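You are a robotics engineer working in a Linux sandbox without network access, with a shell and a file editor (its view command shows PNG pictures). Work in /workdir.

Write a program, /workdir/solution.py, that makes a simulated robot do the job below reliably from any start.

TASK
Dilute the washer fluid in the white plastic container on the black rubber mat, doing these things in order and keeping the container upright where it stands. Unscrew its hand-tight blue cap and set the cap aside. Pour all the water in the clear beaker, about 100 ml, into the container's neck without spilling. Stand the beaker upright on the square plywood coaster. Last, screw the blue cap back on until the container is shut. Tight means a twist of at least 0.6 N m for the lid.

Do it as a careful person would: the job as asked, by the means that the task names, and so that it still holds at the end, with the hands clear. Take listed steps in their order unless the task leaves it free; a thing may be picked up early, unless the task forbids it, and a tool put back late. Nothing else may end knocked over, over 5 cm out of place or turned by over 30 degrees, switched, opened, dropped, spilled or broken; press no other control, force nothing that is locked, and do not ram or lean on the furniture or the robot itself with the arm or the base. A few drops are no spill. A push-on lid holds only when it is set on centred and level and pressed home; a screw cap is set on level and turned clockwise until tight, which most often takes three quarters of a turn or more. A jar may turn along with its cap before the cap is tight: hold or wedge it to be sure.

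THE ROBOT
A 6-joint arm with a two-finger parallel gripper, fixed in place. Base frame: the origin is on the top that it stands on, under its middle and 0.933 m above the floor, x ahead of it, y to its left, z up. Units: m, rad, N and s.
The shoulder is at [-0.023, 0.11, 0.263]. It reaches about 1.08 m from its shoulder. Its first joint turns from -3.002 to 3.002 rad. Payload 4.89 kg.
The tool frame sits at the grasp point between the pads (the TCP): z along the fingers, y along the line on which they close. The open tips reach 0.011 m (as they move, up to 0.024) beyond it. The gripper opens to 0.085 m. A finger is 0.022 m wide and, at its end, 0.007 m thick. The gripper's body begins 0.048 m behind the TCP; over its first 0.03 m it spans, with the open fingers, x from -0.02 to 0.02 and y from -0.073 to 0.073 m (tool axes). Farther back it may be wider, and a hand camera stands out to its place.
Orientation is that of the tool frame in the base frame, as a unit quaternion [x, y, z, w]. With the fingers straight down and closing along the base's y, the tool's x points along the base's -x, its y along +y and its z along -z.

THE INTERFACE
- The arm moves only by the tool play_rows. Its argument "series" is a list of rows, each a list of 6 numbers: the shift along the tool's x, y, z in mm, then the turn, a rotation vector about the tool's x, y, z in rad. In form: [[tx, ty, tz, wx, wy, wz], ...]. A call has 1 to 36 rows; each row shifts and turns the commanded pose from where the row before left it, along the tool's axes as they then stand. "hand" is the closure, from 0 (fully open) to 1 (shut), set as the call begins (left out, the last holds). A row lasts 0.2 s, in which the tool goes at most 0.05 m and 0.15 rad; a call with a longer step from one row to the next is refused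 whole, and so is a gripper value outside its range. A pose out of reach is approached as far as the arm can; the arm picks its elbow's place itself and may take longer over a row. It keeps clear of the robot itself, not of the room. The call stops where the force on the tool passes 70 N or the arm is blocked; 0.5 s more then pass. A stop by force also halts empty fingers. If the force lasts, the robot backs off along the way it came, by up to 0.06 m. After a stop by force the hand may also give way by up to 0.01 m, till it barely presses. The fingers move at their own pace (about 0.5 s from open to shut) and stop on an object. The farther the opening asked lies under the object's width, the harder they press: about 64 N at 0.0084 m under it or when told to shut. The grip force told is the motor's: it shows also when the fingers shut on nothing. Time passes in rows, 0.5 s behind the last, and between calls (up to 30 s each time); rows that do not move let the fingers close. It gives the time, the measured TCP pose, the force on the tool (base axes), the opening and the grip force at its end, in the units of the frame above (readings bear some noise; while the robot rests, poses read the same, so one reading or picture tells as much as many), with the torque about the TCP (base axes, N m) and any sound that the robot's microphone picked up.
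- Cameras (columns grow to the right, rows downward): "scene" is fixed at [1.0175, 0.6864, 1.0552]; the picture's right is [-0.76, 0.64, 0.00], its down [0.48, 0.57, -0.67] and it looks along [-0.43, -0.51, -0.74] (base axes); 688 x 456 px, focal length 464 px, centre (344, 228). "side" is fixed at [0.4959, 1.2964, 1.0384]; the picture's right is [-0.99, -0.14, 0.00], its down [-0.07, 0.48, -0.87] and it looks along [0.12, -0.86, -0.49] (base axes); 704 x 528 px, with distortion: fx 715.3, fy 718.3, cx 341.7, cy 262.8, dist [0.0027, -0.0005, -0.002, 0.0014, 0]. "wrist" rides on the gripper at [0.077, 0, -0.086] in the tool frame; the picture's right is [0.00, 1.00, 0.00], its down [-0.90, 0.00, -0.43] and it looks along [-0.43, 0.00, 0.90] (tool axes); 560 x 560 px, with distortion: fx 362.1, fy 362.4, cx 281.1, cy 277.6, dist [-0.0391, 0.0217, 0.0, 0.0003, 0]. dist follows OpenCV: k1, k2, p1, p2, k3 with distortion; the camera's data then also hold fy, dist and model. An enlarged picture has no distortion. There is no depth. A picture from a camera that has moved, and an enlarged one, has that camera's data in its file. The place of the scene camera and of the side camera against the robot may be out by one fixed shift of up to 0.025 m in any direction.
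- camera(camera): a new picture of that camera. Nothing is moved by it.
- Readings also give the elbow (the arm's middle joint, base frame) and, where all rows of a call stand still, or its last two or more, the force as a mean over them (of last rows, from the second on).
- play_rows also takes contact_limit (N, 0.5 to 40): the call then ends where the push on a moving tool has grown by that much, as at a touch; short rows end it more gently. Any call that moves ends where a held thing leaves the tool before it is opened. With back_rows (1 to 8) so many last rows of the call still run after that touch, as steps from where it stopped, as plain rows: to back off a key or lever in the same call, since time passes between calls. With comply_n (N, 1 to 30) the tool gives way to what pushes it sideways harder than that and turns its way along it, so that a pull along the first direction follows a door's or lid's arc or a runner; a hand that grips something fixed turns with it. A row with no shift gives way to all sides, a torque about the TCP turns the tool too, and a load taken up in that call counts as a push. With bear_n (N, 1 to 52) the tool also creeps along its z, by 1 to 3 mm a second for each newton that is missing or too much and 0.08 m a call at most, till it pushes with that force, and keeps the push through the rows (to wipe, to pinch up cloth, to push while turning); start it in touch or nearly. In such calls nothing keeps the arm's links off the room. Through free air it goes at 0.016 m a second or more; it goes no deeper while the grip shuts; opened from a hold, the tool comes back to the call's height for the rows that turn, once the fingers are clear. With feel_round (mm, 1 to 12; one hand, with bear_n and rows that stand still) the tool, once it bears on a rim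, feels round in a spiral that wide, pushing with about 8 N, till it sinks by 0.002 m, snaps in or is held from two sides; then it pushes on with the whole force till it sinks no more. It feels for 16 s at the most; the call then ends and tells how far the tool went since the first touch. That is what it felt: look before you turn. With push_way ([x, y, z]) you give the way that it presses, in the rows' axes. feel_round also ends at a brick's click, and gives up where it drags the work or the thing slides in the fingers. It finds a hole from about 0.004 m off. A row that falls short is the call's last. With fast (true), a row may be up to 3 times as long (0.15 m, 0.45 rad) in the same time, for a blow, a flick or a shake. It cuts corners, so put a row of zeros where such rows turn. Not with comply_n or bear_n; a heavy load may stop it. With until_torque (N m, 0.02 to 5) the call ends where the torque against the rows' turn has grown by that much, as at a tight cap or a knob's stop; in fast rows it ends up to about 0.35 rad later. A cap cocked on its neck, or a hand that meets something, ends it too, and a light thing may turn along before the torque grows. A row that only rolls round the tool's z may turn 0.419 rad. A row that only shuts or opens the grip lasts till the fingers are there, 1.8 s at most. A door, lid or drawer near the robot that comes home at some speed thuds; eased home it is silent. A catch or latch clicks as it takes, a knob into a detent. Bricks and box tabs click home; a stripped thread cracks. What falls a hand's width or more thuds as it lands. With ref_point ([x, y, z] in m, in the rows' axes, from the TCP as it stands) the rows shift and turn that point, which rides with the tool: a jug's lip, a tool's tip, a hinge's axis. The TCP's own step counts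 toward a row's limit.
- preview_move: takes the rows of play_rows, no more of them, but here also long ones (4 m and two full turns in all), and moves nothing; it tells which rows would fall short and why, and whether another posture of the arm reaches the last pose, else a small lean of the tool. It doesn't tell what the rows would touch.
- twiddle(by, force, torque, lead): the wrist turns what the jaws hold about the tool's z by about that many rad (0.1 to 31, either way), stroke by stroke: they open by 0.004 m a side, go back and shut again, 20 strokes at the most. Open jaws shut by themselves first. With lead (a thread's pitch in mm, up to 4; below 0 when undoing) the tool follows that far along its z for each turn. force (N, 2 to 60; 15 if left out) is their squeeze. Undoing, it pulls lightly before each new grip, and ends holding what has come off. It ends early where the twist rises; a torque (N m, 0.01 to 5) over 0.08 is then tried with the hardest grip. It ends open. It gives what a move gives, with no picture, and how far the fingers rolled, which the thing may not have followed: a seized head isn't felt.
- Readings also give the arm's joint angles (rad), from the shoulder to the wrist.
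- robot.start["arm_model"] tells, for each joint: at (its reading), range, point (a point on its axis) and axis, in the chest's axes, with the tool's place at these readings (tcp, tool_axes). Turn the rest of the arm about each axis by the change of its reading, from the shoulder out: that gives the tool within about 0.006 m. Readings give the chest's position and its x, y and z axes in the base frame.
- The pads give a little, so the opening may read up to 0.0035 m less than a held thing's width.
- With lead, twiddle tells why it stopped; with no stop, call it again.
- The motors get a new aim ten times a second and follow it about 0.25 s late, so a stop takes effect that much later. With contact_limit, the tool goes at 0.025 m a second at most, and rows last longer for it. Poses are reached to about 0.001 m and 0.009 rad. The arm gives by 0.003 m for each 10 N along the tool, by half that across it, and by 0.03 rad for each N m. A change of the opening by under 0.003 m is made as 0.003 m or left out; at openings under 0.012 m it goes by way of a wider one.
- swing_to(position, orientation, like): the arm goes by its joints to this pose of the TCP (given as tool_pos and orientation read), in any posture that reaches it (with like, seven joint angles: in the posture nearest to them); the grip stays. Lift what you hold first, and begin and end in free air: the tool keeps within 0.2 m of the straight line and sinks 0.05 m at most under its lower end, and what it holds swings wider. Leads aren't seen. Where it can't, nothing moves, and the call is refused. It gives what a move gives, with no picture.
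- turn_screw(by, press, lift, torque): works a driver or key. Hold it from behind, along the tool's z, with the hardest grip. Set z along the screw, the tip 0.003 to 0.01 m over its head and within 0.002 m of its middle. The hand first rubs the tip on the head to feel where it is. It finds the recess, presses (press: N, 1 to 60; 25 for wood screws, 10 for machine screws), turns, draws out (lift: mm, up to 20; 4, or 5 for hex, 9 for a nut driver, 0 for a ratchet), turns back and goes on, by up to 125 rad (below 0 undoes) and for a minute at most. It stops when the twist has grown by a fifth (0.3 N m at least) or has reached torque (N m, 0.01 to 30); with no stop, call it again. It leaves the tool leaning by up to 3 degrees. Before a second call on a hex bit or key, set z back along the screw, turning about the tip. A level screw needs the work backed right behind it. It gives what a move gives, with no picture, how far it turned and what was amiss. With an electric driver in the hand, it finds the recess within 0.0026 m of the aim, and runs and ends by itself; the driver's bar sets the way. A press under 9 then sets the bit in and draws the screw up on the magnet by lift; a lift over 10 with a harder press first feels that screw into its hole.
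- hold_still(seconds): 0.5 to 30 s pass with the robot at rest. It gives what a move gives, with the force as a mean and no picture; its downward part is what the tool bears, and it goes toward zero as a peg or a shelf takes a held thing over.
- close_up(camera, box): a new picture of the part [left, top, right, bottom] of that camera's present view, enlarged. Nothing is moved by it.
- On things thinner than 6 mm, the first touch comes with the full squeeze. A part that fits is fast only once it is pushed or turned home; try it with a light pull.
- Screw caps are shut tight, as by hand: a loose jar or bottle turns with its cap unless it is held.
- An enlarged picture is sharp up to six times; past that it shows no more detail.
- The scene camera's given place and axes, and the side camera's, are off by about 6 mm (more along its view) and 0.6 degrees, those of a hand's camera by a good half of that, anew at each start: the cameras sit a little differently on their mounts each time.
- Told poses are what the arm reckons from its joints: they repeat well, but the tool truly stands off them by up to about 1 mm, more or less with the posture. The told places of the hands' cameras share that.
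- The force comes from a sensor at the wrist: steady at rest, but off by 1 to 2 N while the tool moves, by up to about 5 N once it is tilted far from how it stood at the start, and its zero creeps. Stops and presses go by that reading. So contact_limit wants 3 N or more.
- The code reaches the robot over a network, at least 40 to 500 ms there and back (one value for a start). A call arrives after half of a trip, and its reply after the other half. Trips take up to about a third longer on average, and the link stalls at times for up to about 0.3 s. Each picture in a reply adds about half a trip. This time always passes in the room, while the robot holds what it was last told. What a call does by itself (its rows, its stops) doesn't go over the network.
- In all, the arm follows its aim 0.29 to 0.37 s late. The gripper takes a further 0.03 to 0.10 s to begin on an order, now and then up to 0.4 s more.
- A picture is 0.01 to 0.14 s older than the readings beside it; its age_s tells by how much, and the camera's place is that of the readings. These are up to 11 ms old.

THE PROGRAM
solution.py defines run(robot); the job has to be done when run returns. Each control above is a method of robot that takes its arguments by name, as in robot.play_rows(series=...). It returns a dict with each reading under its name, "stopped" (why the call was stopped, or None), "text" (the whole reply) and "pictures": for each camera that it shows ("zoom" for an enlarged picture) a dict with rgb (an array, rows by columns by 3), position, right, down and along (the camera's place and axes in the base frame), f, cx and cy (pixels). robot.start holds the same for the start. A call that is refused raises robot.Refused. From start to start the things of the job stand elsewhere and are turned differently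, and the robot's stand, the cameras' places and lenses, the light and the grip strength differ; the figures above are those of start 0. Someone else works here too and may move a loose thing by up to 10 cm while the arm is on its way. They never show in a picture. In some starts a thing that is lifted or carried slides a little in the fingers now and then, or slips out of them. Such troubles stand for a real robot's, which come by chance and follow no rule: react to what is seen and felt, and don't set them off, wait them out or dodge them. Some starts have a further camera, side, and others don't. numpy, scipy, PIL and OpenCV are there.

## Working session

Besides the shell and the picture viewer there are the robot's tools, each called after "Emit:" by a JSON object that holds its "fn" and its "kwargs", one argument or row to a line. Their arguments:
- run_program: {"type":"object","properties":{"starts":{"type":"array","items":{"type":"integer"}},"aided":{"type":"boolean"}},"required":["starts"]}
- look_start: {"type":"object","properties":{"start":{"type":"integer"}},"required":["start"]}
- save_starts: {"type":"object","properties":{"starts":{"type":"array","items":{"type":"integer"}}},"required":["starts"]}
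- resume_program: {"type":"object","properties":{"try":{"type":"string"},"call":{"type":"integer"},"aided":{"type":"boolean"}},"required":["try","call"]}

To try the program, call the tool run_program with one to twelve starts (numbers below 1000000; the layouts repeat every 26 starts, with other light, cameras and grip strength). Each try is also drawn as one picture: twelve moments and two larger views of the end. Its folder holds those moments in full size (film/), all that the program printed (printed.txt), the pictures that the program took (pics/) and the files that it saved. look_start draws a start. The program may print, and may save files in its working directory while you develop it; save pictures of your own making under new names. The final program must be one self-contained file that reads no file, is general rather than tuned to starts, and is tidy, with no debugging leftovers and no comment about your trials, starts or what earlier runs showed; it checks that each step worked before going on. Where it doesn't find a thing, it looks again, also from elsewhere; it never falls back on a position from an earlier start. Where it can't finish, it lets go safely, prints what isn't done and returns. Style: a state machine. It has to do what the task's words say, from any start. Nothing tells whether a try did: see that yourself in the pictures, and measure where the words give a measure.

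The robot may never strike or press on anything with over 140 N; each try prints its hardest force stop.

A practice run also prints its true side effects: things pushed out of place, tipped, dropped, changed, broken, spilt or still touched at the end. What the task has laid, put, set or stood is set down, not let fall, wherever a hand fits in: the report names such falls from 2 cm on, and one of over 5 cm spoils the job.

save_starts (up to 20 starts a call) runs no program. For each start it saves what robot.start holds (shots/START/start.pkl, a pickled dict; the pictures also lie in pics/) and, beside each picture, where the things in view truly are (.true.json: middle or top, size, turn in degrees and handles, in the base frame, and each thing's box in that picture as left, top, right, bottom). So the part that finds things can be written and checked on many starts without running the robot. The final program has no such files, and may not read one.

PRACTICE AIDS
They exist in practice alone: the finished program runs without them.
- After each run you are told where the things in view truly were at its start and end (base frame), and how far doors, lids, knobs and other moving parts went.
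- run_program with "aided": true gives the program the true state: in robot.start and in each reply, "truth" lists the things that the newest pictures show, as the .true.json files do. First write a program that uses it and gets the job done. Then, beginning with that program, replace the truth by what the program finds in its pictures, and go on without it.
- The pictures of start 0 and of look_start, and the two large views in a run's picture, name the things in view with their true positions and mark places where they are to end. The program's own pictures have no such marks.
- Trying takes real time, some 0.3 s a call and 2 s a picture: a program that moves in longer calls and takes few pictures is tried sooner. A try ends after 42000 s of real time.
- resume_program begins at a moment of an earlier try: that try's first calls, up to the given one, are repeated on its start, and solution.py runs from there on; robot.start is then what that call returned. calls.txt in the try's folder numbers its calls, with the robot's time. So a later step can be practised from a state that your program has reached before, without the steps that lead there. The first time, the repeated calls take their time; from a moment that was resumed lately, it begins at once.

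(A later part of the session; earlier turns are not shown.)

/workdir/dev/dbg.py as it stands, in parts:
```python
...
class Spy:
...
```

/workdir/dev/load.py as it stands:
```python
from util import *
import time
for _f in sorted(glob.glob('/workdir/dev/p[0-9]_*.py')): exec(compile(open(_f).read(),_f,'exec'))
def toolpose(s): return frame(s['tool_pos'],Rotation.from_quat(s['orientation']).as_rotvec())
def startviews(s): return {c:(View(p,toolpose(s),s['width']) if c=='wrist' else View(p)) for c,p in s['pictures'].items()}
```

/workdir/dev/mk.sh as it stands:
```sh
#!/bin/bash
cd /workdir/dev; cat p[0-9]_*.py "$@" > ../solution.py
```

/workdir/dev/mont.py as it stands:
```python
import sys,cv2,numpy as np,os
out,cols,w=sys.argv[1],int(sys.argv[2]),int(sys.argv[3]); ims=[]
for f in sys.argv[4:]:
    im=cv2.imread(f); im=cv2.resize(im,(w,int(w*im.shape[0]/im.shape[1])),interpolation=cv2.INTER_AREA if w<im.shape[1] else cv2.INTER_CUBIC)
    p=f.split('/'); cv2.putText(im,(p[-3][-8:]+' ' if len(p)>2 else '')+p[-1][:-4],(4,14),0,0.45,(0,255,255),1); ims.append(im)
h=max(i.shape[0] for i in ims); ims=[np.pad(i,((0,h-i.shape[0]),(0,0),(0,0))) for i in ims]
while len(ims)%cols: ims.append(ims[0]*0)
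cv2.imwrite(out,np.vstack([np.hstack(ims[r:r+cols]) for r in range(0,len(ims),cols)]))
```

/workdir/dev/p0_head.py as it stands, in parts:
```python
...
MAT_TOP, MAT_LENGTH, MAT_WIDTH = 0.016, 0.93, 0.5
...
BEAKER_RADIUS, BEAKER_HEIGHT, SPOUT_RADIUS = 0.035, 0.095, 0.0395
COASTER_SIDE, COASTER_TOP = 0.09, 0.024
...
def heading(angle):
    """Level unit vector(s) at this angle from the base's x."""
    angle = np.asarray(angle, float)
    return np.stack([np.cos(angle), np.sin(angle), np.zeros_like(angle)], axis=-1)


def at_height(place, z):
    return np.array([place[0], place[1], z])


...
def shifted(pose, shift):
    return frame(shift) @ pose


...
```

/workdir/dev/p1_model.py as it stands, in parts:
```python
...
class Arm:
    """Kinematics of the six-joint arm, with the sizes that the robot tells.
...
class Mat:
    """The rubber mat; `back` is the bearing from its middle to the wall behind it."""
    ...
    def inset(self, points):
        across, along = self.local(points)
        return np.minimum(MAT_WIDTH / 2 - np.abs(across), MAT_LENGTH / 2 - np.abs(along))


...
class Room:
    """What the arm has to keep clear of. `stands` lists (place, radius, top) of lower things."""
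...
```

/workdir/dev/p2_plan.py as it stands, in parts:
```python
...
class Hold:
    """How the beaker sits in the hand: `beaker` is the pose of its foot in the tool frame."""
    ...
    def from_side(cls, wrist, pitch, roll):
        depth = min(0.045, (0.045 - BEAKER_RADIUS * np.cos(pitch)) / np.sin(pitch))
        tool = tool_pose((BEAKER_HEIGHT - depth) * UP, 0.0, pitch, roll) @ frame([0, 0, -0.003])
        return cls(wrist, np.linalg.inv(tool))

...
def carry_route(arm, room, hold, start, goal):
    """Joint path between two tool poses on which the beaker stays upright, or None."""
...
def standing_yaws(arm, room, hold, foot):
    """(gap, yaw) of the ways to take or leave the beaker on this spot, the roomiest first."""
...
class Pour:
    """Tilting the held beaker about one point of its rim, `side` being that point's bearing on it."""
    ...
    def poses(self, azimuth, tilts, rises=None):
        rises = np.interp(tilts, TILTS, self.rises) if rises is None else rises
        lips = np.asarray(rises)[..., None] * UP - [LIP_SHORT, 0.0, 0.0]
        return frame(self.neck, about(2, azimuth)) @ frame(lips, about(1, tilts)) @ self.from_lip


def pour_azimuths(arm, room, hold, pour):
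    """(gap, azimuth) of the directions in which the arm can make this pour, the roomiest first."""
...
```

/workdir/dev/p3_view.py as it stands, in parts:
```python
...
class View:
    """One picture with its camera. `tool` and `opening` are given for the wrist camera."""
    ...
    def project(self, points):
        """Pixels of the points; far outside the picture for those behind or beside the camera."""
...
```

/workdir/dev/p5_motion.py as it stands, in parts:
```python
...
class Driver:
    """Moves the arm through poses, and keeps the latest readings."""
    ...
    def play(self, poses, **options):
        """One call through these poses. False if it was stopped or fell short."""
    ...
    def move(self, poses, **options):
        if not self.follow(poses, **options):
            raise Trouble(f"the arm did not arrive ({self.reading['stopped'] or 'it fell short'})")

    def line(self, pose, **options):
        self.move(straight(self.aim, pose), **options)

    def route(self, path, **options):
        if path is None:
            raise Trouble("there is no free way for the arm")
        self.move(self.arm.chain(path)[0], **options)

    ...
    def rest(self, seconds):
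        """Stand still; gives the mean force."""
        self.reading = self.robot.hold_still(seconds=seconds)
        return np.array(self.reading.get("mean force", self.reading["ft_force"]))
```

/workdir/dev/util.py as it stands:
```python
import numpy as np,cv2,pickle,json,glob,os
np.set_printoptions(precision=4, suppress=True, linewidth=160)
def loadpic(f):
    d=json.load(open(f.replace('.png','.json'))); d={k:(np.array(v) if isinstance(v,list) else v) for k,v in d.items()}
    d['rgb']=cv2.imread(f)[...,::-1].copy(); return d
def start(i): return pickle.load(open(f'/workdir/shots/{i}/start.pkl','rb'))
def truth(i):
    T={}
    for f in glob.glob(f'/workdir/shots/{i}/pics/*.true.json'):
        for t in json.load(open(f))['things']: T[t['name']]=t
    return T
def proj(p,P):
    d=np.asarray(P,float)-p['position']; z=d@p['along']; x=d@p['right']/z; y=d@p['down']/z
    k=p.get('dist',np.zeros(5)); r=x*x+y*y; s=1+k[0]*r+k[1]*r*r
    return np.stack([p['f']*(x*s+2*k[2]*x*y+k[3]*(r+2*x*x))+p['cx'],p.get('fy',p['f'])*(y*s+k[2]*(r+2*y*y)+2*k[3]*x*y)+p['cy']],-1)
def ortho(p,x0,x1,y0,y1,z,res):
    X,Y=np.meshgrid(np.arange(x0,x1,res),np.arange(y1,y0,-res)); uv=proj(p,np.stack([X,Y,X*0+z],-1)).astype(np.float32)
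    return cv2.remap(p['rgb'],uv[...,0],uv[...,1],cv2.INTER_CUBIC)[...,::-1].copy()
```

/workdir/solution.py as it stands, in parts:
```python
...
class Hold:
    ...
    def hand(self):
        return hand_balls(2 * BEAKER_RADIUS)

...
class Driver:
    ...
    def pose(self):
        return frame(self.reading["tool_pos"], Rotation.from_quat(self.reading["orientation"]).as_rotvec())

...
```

View /workdir/work/b.png

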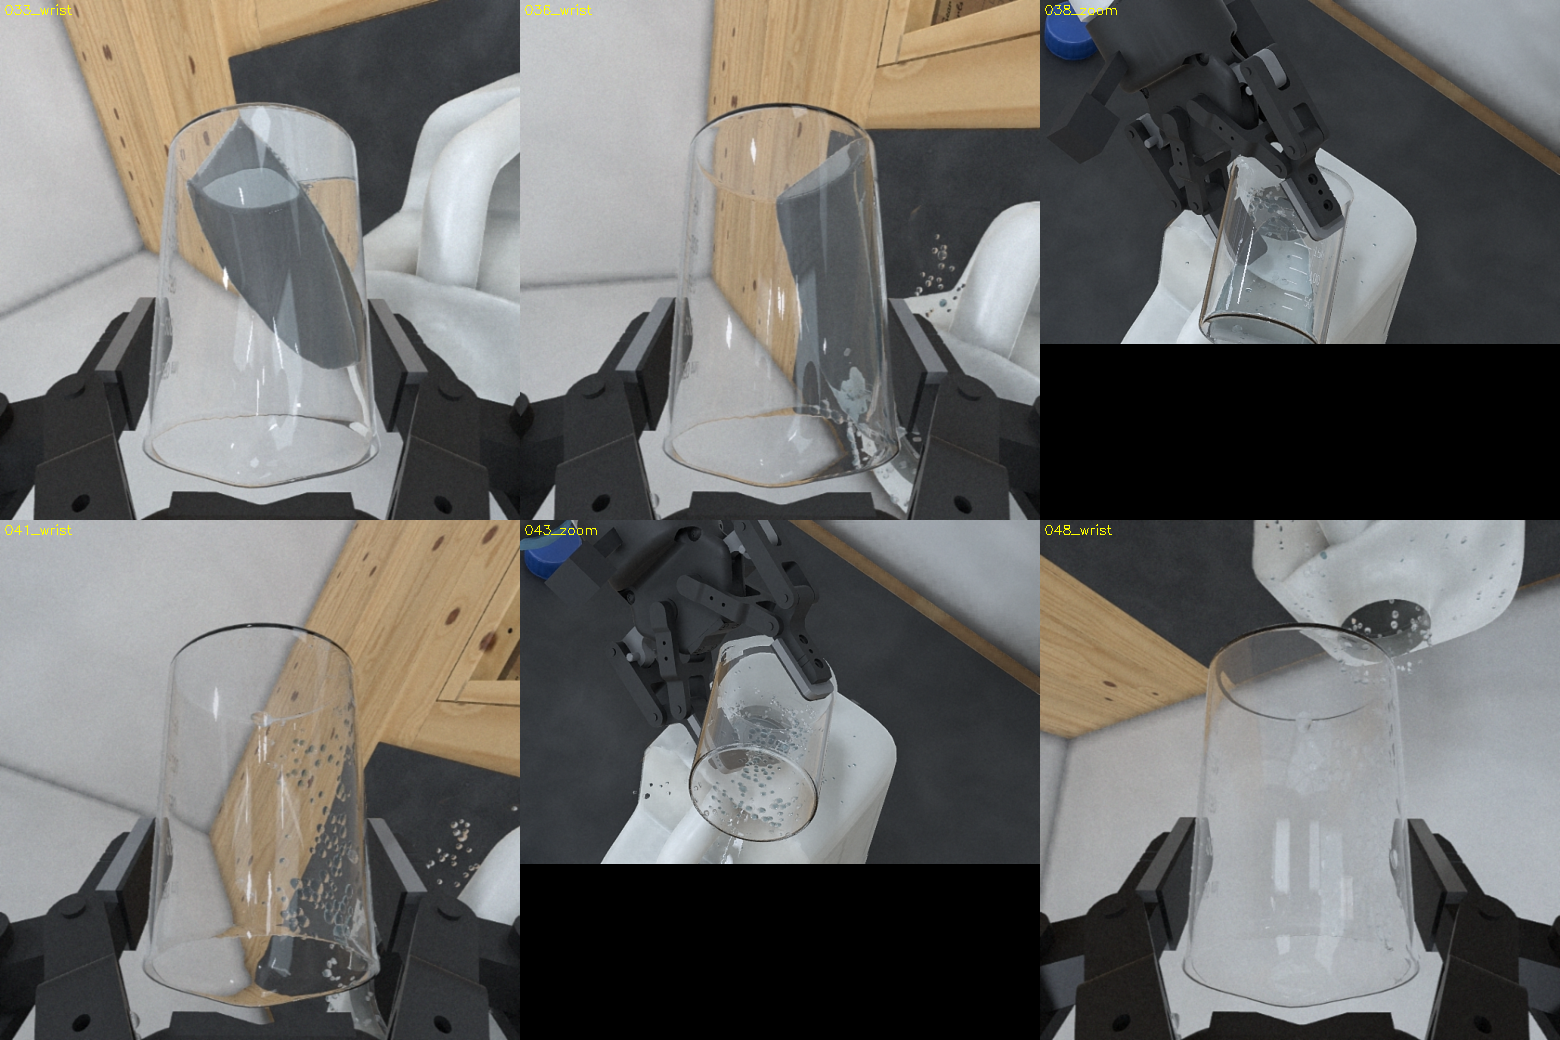

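```bash
cd /workdir/dev; sed -n 9,20p ../runs/007_start19/calls.txt | tr '\n' ';'; cat > e4.py <<'EOF'

def run(robot):
    r=Spy(robot); d=Driver(r); arm=d.arm
    j=np.array([0.873,0.029,0]); room=Room(Mat(np.array([0.83,0.125,0]),np.pi/2),j)
    hold=Hold.from_side(1,np.radians(40),np.pi)
    side=np.radians(2.8 if SIDE is None else SIDE)
    pour=Pour(room,hold,side,SPOUT_RADIUS if SIDE is None else BEAKER_RADIUS); pour.rises=pour.rises+EXTRA
    gap,az=pour_azimuths(arm,room,hold,pour)[0]; print(gap,np.degrees(az),pour.rises[19:])
    import builtins; builtins.print=lambda *a,**k:None
    d.route(carry_route(arm,room,hold,d.aim,pour.poses(az,0.0)),speed=0.025,turning=0.08)
    d.move(pour.poses(az,np.radians(np.arange(2,57,2))),speed=0.01,turning=0.05)
    for a,c,n in STAGES:
        d.play(pour.poses(az,np.radians(np.linspace(a,c,n+1)[1:])))
    d.rest(2); d.move(pour.poses(az,np.radians(np.arange(104,-1,-2))),speed=0.01,turning=0.08)
    d.line(shifted(d.aim,[-0.15,0.05,0.0]))
    s=r.camera(camera='scene')['pictures']['scene']; u=View(s).project(at_height(j,0.2)).tolist()
    r.close_up(camera='scene',box=[int(u[0]-90),int(u[1]-90),int(u[0]+90),int(u[1]+90)])
EOF
echo "SIDE=60; EXTRA=0.0; STAGES=[(56,105,36)]; LIP_SHORT=0.022" > v.py; ./mk.sh dbg.py e4.py v.py
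```

```text
9 38.0 s play_rows;10 42.3 s play_rows;11 42.5 s camera;12 45.8 s play_rows;13 48.5 s hold_still;14 50.4 s play_rows;15 50.7 s camera;16 53.5 s play_rows;17 57.3 s hold_still;18 57.5 s camera;19 63.9 s play_rows;20 67.7 s hold_still;
```

Emit:
{"fn": "resume_program", "kwargs": {
  "try": "007_start19",
  "call": 17
}}

```text
start 19: the program ran to its end; ended at 90 s after 8 calls; force stops 0; side effects: spilled 5 ml or g; water beaker is still touched; something was spilt; picture: runs/008_start19/film.png
truly, at the start (base frame, m): washer fluid container middle [0.873, 0.029, 0.158], turned -86.0 degrees; water beaker middle [0.71, 0.164, 0.064], turned -28.0 degrees; blank coaster middle [0.513, -0.02, 0.02], turned -31.0 degrees
truly, at the end (base frame, m): washer fluid container middle [0.873, 0.029, 0.158], turned -86.0 degrees; water beaker middle [0.751, 0.031, 0.369], turned 68.0 degrees; blank coaster middle [0.513, -0.02, 0.02], turned -31.0 degrees; rubber work mat middle [0.83, 0.125, 0.008], turned -90.0 degrees; lid middle [0.549, 0.2, 0.027], turned 55.0 degrees
  #0 start t=57 [0.7081, 0.1648, 0.1346] F [1.2, -0.4, -2.3] M [0.15, 0.09, -0.17] w 0.07 g 65.8 mean force: [1.31, -0.46, -2.3]
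0.06572611179058654 119.99999999999999 [0.01 0.01 0.01 0.01 0.01 0.01 0.01 0.01 0.01 0.01 0.01 0.01 0.01 0.01 0.01 0.01 0.01]
```

```bash
cd /workdir/dev; echo "SIDE=60; EXTRA=0.0; STAGES=[(56,105,36)]; LIP_SHORT=-0.006" > v.py; ./mk.sh dbg.py e4.py v.py
```

```text
(no output)
```

Emit:
{"fn": "resume_program", "kwargs": {
  "try": "007_start19",
  "call": 17
}}

```text
start 19: the program crashed; ended at 57 s after 0 calls; force stops 0; side effects: water beaker is still touched; picture: runs/009_start19/film.png
truly, at the start (base frame, m): washer fluid container middle [0.873, 0.029, 0.158], turned -86.0 degrees; water beaker middle [0.71, 0.164, 0.064], turned -28.0 degrees; blank coaster middle [0.513, -0.02, 0.02], turned -31.0 degrees
truly, at the end (base frame, m): washer fluid container middle [0.873, 0.029, 0.158], turned -86.0 degrees; water beaker middle [0.711, 0.163, 0.113], turned -27.0 degrees; blank coaster middle [0.513, -0.02, 0.02], turned -31.0 degrees; rubber work mat middle [0.83, 0.125, 0.008], turned -90.0 degrees; lid middle [0.549, 0.2, 0.027], turned 55.0 degrees
  #0 start t=57 [0.7081, 0.1648, 0.1346] F [1.2, -0.4, -2.3] M [0.15, 0.09, -0.17] w 0.07 g 65.8 mean force: [1.31, -0.46, -2.3]
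0.07806746456316016 150.0 [0.032 0.03  0.03  0.028 0.026 0.026 0.024 0.022 0.022 0.02  0.018 0.016 0.016 0.014 0.012 0.01  0.01 ]
```

```bash
cd /workdir/dev; echo "SIDE=60; EXTRA=0.0; STAGES=[(56,105,36)]; LIP_SHORT=0.008" > v.py; ./mk.sh dbg.py e4.py v.py
```

```text
(no output)
```

Emit:
{"fn": "resume_program", "kwargs": {
  "try": "007_start19",
  "call": 17
}}

```text
start 19: the program ran to its end; ended at 90 s after 8 calls; force stops 0; side effects: water beaker is still touched; picture: runs/010_start19/film.png
truly, at the start (base frame, m): washer fluid container middle [0.873, 0.029, 0.158], turned -86.0 degrees; water beaker middle [0.71, 0.164, 0.064], turned -28.0 degrees; blank coaster middle [0.513, -0.02, 0.02], turned -31.0 degrees
truly, at the end (base frame, m): washer fluid container middle [0.873, 0.029, 0.158], turned -86.0 degrees; water beaker middle [0.745, 0.042, 0.369], turned 67.0 degrees; blank coaster middle [0.513, -0.02, 0.02], turned -31.0 degrees; rubber work mat middle [0.83, 0.125, 0.008], turned -90.0 degrees; lid middle [0.549, 0.2, 0.027], turned 55.0 degrees
  #0 start t=57 [0.7081, 0.1648, 0.1346] F [1.2, -0.4, -2.3] M [0.15, 0.09, -0.17] w 0.07 g 65.8 mean force: [1.31, -0.46, -2.3]
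0.07130590598284225 119.99999999999999 [0.026 0.024 0.022 0.016 0.014 0.012 0.012 0.01  0.01  0.01  0.01  0.01  0.01  0.01  0.01  0.01  0.01 ]
```

```bash
cd /workdir/dev; echo "SIDE=None; EXTRA=0.0; STAGES=[(56,105,36)]; LIP_SHORT=0.008" > v.py; ./mk.sh dbg.py e4.py v.py
```

```text
(no output)
```

Emit:
{"fn": "resume_program", "kwargs": {
  "try": "007_start19",
  "call": 17
}}

```text
start 19: the program ran to its end; ended at 90 s after 8 calls; force stops 0; side effects: water beaker is still touched; picture: runs/011_start19/film.png
truly, at the start (base frame, m): washer fluid container middle [0.873, 0.029, 0.158], turned -86.0 degrees; water beaker middle [0.71, 0.164, 0.064], turned -28.0 degrees; blank coaster middle [0.513, -0.02, 0.02], turned -31.0 degrees
truly, at the end (base frame, m): washer fluid container middle [0.873, 0.029, 0.158], turned -86.0 degrees; water beaker middle [0.723, 0.033, 0.37], turned 98.0 degrees; blank coaster middle [0.513, -0.02, 0.02], turned -31.0 degrees; rubber work mat middle [0.83, 0.125, 0.008], turned -90.0 degrees; lid middle [0.549, 0.2, 0.027], turned 55.0 degrees
  #0 start t=57 [0.7081, 0.1648, 0.1346] F [1.2, -0.4, -2.3] M [0.15, 0.09, -0.17] w 0.07 g 65.8 mean force: [1.31, -0.46, -2.3]
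0.013556660832315132 90.0 [0.014 0.012 0.012 0.01  0.01  0.01  0.01  0.01  0.01  0.01  0.01  0.01  0.01  0.01  0.01  0.01  0.01 ]
```

```bash
cd /workdir/runs; tail -3 009_start19/printed.txt | cut -c1-200; python3 /workdir/dev/mont.py /workdir/work/b.png 3 520 008*/pics/*zoom.png 010*/pics/*zoom.png 011*/pics/*zoom.png
```

```text
  #0 start t=57 [0.7081, 0.1648, 0.1346] F [1.2, -0.4, -2.3] M [0.15, 0.09, -0.17] w 0.07 g 65.8 mean force: [1.31, -0.46, -2.3]
0.07806746456316016 150.0 [0.032 0.03  0.03  0.028 0.026 0.026 0.024 0.022 0.022 0.02  0.018 0.016 0.016 0.014 0.012 0.01  0.01 ]
```

View /workdir/work/b.png

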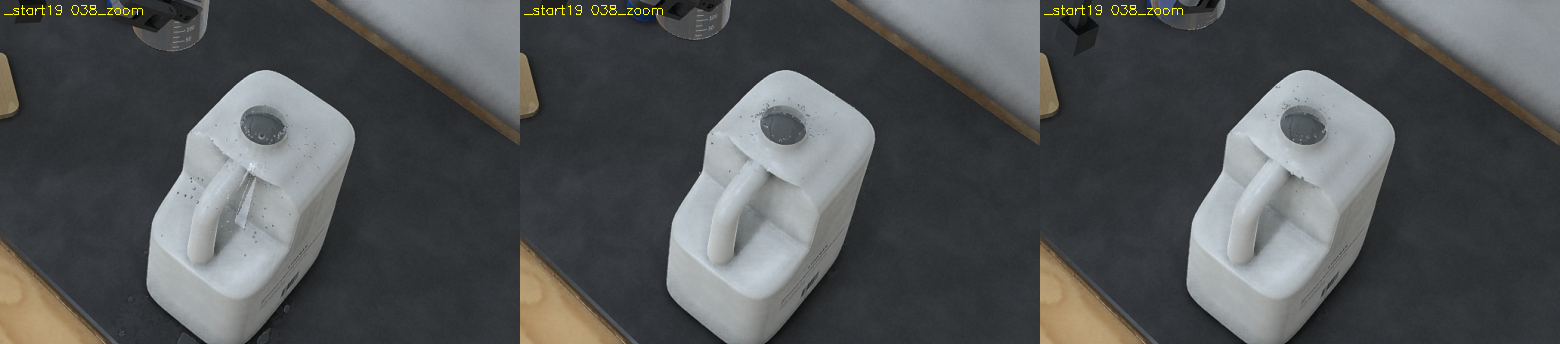

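```bash
cd /workdir/dev; sed -i 's/gap,az=pour_azimuths(arm,room,hold,pour)\[0\]; print(gap,np.degrees(az),pour.rises\[19:\])/az=np.radians(120 if SIDE else 90)/; s/r=Spy(robot); d=Driver(r)/import builtins; builtins.print=lambda *a,**k:None\n    r=Spy(robot); d=Driver(r)/' e4.py; echo "SIDE=60; EXTRA=0.0; STAGES=[(56,105,36)]; LIP_SHORT=-0.002" > v.py; ./mk.sh dbg.py e4.py v.py
```

```text
(no output)
```

Emit:
{"fn": "resume_program", "kwargs": {
  "try": "007_start19",
  "call": 17
}}

```text
start 19: the program ran to its end; ended at 89 s after 8 calls; force stops 0; side effects: water beaker is still touched; picture: runs/012_start19/film.png
truly, at the start (base frame, m): washer fluid container middle [0.873, 0.029, 0.158], turned -86.0 degrees; water beaker middle [0.71, 0.164, 0.064], turned -28.0 degrees; blank coaster middle [0.513, -0.02, 0.02], turned -31.0 degrees
truly, at the end (base frame, m): washer fluid container middle [0.873, 0.029, 0.158], turned -86.0 degrees; water beaker middle [0.74, 0.051, 0.371], turned 66.0 degrees; blank coaster middle [0.513, -0.02, 0.02], turned -31.0 degrees; rubber work mat middle [0.83, 0.125, 0.008], turned -90.0 degrees; lid middle [0.549, 0.2, 0.027], turned 55.0 degrees
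```

```bash
cd /workdir/dev; echo "SIDE=60; EXTRA=0.0; STAGES=[(56,105,36)]; LIP_SHORT=0.015" > v.py; ./mk.sh dbg.py e4.py v.py
```

```text
(no output)
```

Emit:
{"fn": "resume_program", "kwargs": {
  "try": "007_start19",
  "call": 17
}}

```text
start 19: the program ran to its end; ended at 90 s after 8 calls; force stops 0; side effects: water beaker is still touched; picture: runs/013_start19/film.png
truly, at the start (base frame, m): washer fluid container middle [0.873, 0.029, 0.158], turned -86.0 degrees; water beaker middle [0.71, 0.164, 0.064], turned -28.0 degrees; blank coaster middle [0.513, -0.02, 0.02], turned -31.0 degrees
truly, at the end (base frame, m): washer fluid container middle [0.873, 0.029, 0.158], turned -86.0 degrees; water beaker middle [0.748, 0.036, 0.37], turned 68.0 degrees; blank coaster middle [0.513, -0.02, 0.02], turned -31.0 degrees; rubber work mat middle [0.83, 0.125, 0.008], turned -90.0 degrees; lid middle [0.549, 0.2, 0.027], turned 55.0 degrees
```

```bash
cd /workdir/dev; echo "SIDE=60; EXTRA=0.03; STAGES=[(56,105,36)]; LIP_SHORT=0.010" > v.py; ./mk.sh dbg.py e4.py v.py
```

```text
(no output)
```

Emit:
{"fn": "resume_program", "kwargs": {
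  "try": "007_start19",
  "call": 17
}}

```text
start 19: the program ran to its end; ended at 90 s after 8 calls; force stops 0; side effects: water beaker is still touched; picture: runs/014_start19/film.png
truly, at the start (base frame, m): washer fluid container middle [0.873, 0.029, 0.158], turned -86.0 degrees; water beaker middle [0.71, 0.164, 0.064], turned -28.0 degrees; blank coaster middle [0.513, -0.02, 0.02], turned -31.0 degrees
truly, at the end (base frame, m): washer fluid container middle [0.873, 0.029, 0.158], turned -86.0 degrees; water beaker middle [0.745, 0.04, 0.4], turned 67.0 degrees; blank coaster middle [0.513, -0.02, 0.02], turned -31.0 degrees; rubber work mat middle [0.83, 0.125, 0.008], turned -90.0 degrees
```

```bash
cd /workdir/dev; echo "SIDE=60; EXTRA=0.0; STAGES=[(56,68,36),(68,80,36),(80,92,36),(92,105,20)]; LIP_SHORT=0.008" > v.py; ./mk.sh dbg.py e4.py v.py
```

```text
(no output)
```

Emit:
{"fn": "resume_program", "kwargs": {
  "try": "007_start19",
  "call": 17
}}

```text
start 19: the program ran to its end; ended at 111 s after 11 calls; force stops 0; side effects: water beaker is still touched; picture: runs/015_start19/film.png
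truly, at the start (base frame, m): washer fluid container middle [0.873, 0.029, 0.158], turned -86.0 degrees; water beaker middle [0.71, 0.164, 0.064], turned -28.0 degrees; blank coaster middle [0.513, -0.02, 0.02], turned -31.0 degrees
truly, at the end (base frame, m): washer fluid container middle [0.873, 0.029, 0.158], turned -86.0 degrees; water beaker middle [0.744, 0.042, 0.371], turned 66.0 degrees; blank coaster middle [0.513, -0.02, 0.02], turned -31.0 degrees; rubber work mat middle [0.83, 0.125, 0.008], turned -90.0 degrees; lid middle [0.549, 0.2, 0.027], turned 55.0 degrees
```

```bash
cd /workdir/dev; echo "SIDE=60; EXTRA=0.0; STAGES=[(56,105,16)]; LIP_SHORT=0.011" > v.py; ./mk.sh dbg.py e4.py v.py
```

```text
(no output)
```

Emit:
{"fn": "resume_program", "kwargs": {
  "try": "007_start19",
  "call": 17
}}

```text
start 19: the program ran to its end; ended at 86 s after 8 calls; force stops 0; side effects: water beaker is still touched; picture: runs/016_start19/film.png
truly, at the start (base frame, m): washer fluid container middle [0.873, 0.029, 0.158], turned -86.0 degrees; water beaker middle [0.71, 0.164, 0.064], turned -28.0 degrees; blank coaster middle [0.513, -0.02, 0.02], turned -31.0 degrees
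truly, at the end (base frame, m): washer fluid container middle [0.873, 0.029, 0.158], turned -86.0 degrees; water beaker middle [0.747, 0.041, 0.371], turned 74.0 degrees; blank coaster middle [0.513, -0.02, 0.02], turned -31.0 degrees; rubber work mat middle [0.83, 0.125, 0.008], turned -90.0 degrees; lid middle [0.549, 0.2, 0.027], turned 55.0 degrees
```

```bash
cd /workdir/dev; echo "SIDE=None; EXTRA=0.0; STAGES=[(56,68,36),(68,80,36),(80,92,36),(92,105,20)]; LIP_SHORT=0.008" > v.py; ./mk.sh dbg.py e4.py v.py
```

```text
(no output)
```

Emit:
{"fn": "resume_program", "kwargs": {
  "try": "007_start19",
  "call": 17
}}

```text
start 19: the program ran to its end; ended at 111 s after 11 calls; force stops 0; side effects: water beaker is still touched; picture: runs/017_start19/film.png
truly, at the start (base frame, m): washer fluid container middle [0.873, 0.029, 0.158], turned -86.0 degrees; water beaker middle [0.71, 0.164, 0.064], turned -28.0 degrees; blank coaster middle [0.513, -0.02, 0.02], turned -31.0 degrees
truly, at the end (base frame, m): washer fluid container middle [0.873, 0.029, 0.158], turned -86.0 degrees; water beaker middle [0.723, 0.035, 0.37], turned 101.0 degrees; blank coaster middle [0.513, -0.02, 0.02], turned -31.0 degrees; rubber work mat middle [0.83, 0.125, 0.008], turned -90.0 degrees; lid middle [0.549, 0.2, 0.027], turned 55.0 degrees
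```

```bash
cd /workdir/runs; python3 /workdir/dev/mont.py /workdir/work/b.png 3 560 01[2-7]*/pics/*zoom.png
```

```text
(no output)
```

View /workdir/work/b.png

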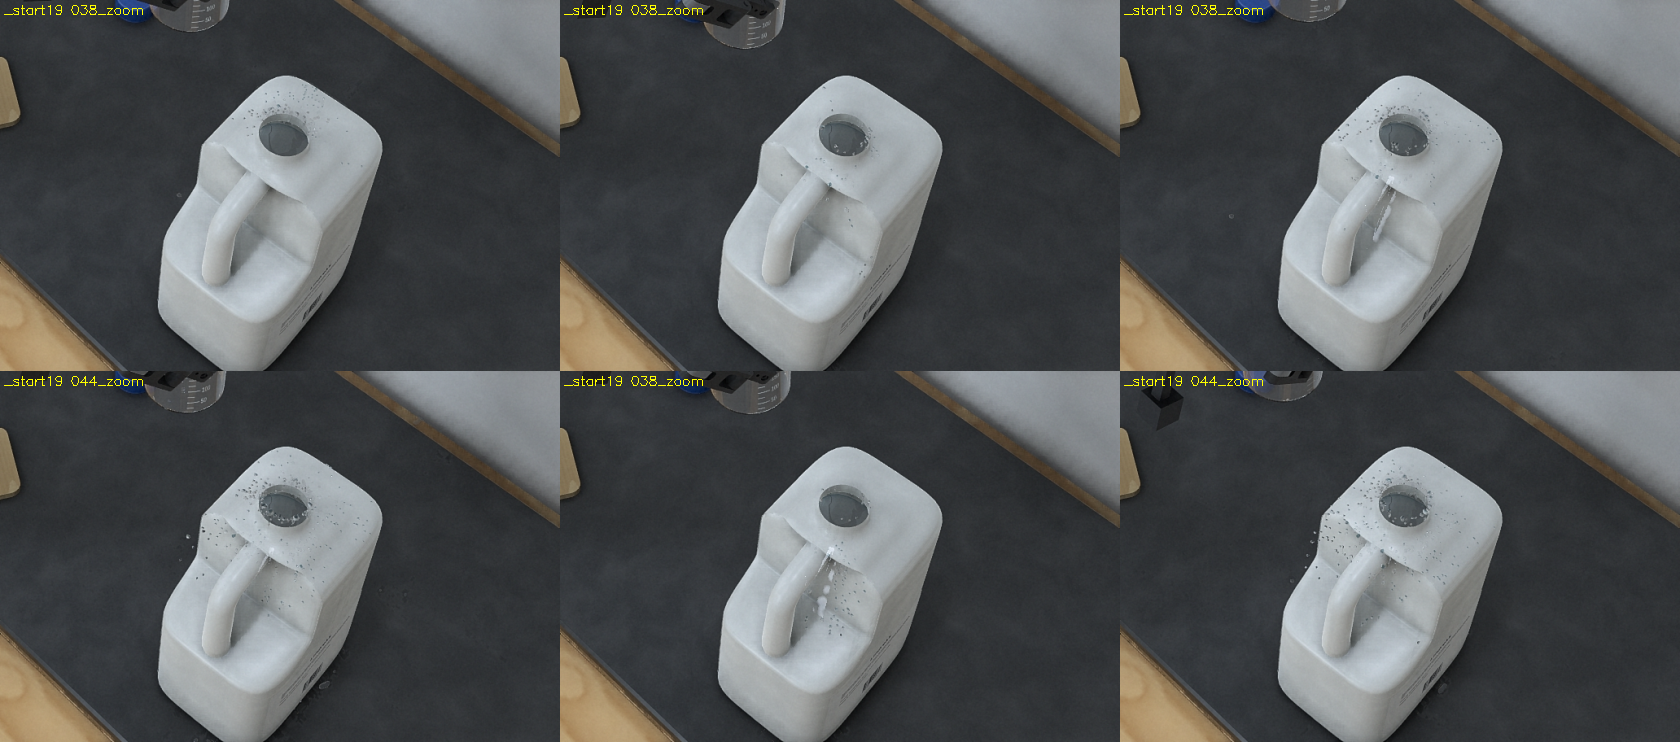

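```bash
cd /workdir; ls dev runs
ls -la --time-style=full-iso runs/*/printed.txt | awk '{print $7,$9}'
```

```text
dev:
dbg.py
e1.py
e2.py
e3.py
e4.py
exp_base.py
load.py
mats.pkl
mk.sh
mont.py
p0_head.py
p1_model.py
p2_plan.py
p3_view.py
p5_motion.py
t_mat.py
t_model.py
t_plan.py
util.py
v.py

runs:
003_start7
004_start25
005_start19
006_start19
007_start19
008_start19
009_start19
010_start19
011_start19
012_start19
013_start19
014_start19
015_start19
016_start19
017_start19
08:31:32.578959230 runs/003_start7/printed.txt
08:35:47.894968030 runs/004_start25/printed.txt
08:48:14.318292859 runs/005_start19/printed.txt
08:55:29.781070949 runs/006_start19/printed.txt
09:05:20.267029113 runs/007_start19/printed.txt
09:07:24.043033379 runs/008_start19/printed.txt
09:13:10.555045321 runs/009_start19/printed.txt
09:13:58.931046989 runs/010_start19/printed.txt
09:18:59.511057348 runs/011_start19/printed.txt
09:24:51.690388459 runs/012_start19/printed.txt
09:30:54.733924298 runs/013_start19/printed.txt
09:36:43.556505579 runs/014_start19/printed.txt
09:42:36.797031352 runs/015_start19/printed.txt
09:55:19.762578780 runs/016_start19/printed.txt
09:59:57.597626826 runs/017_start19/printed.txt
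```

```bash
cd /workdir/dev; cat > t_plan2.py <<'EOF'
from load import *
M=pickle.load(open('mats.pkl','rb'))
arm=Arm(start(0))
room=Room(Mat(*M[0]),np.array([0.59,0.055,0]))
for p in (70,80):
    h=Hold.from_side(1,np.radians(p),np.pi); print(p,[int(1000*Pour(room,h,np.radians(s)).fall) for s in np.arange(0,91,15)])
def best(room,spot,wrist,rolls,ps):
    return max([g[0][0] for r in rolls for p in ps for g in [standing_yaws(arm,room,Hold.from_side(wrist,np.radians(p),r),spot)] if g] or [0])
rng=np.random.default_rng(0); res=[]
for i in range(26):
    T=truth(i); j=at_height(T['washer fluid container']['centre'],0); b=at_height(T['water beaker']['centre'],MAT_TOP); c=at_height(T['blank coaster']['centre'],COASTER_TOP)
    mat=Mat(*M[i]); room=Room(mat,j,(),-0.005)
    if i in (2,11,15): print(i,[(p,[int(1000*best(room,s,1,[np.pi],[p])) for s in (b,c)]) for p in (30,40,50,60,70,80)])
    for k in range(12):
        s=(b,c)[k%2]+heading(rng.uniform(0,7))*rng.uniform(0.04,0.1)
        if mat.inset(s)<0.045 or np.linalg.norm((s-j)[:2])<0.16: continue
        r=[best(room,s,1,[np.pi],(30,40,50,60,70,80))]
        r+=[max(r[0],best(room,s,1,[0],(20,30,40,50,60,70,80))) if r[0]<0.02 else r[0]]
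        r+=[max(r[0],best(room,s,-1,[0,np.pi],(10,20,30,40,50,60))) if r[0]<0.02 else r[0]]
        res.append(r)
        if r[0]<0.02: print(i,'bc'[k%2],s[:2],'r %.2f'%np.linalg.norm((s-arm.shoulder)[:2]),np.round(r,3))
print(len(res),(np.array(res)==0).sum(0))
EOF
time python3 t_plan2.py
```

```text
70 [12, 12, 12, 12, 25, 38, 50]
80 [12, 12, 12, 13, 31, 46, 54]
2 [(30, [0, 0]), (40, [23, 0]), (50, [43, 0]), (60, [51, 0]), (70, [48, 21]), (80, [45, 19])]
11 [(30, [22, 30]), (40, [46, 31]), (50, [53, 31]), (60, [51, 30]), (70, [48, 12]), (80, [45, 0])]
12 c [ 0.8688 -0.7152] r 1.08 [0 0 0]
15 [(30, [0, 27]), (40, [34, 21]), (50, [53, 17]), (60, [51, 30]), (70, [35, 41]), (80, [0, 27])]
18 b [ 0.6489 -0.7573] r 0.96 [0 0 0]
18 c [ 0.8369 -0.7241] r 1.06 [0 0 0]
18 c [ 0.8321 -0.7464] r 1.07 [0 0 0]
18 b [ 0.64   -0.7451] r 0.94 [0.02 0.02 0.02]
21 c [1.0343 0.2031] r 1.00 [0 0 0]
24 c [1.0741 0.3989] r 1.09 [0 0 0]
24 c [1.0789 0.3712] r 1.08 [0 0 0]
262 [7 7 7]
real	0m17.230s
user	0m16.259s
sys	0m0.370s
```

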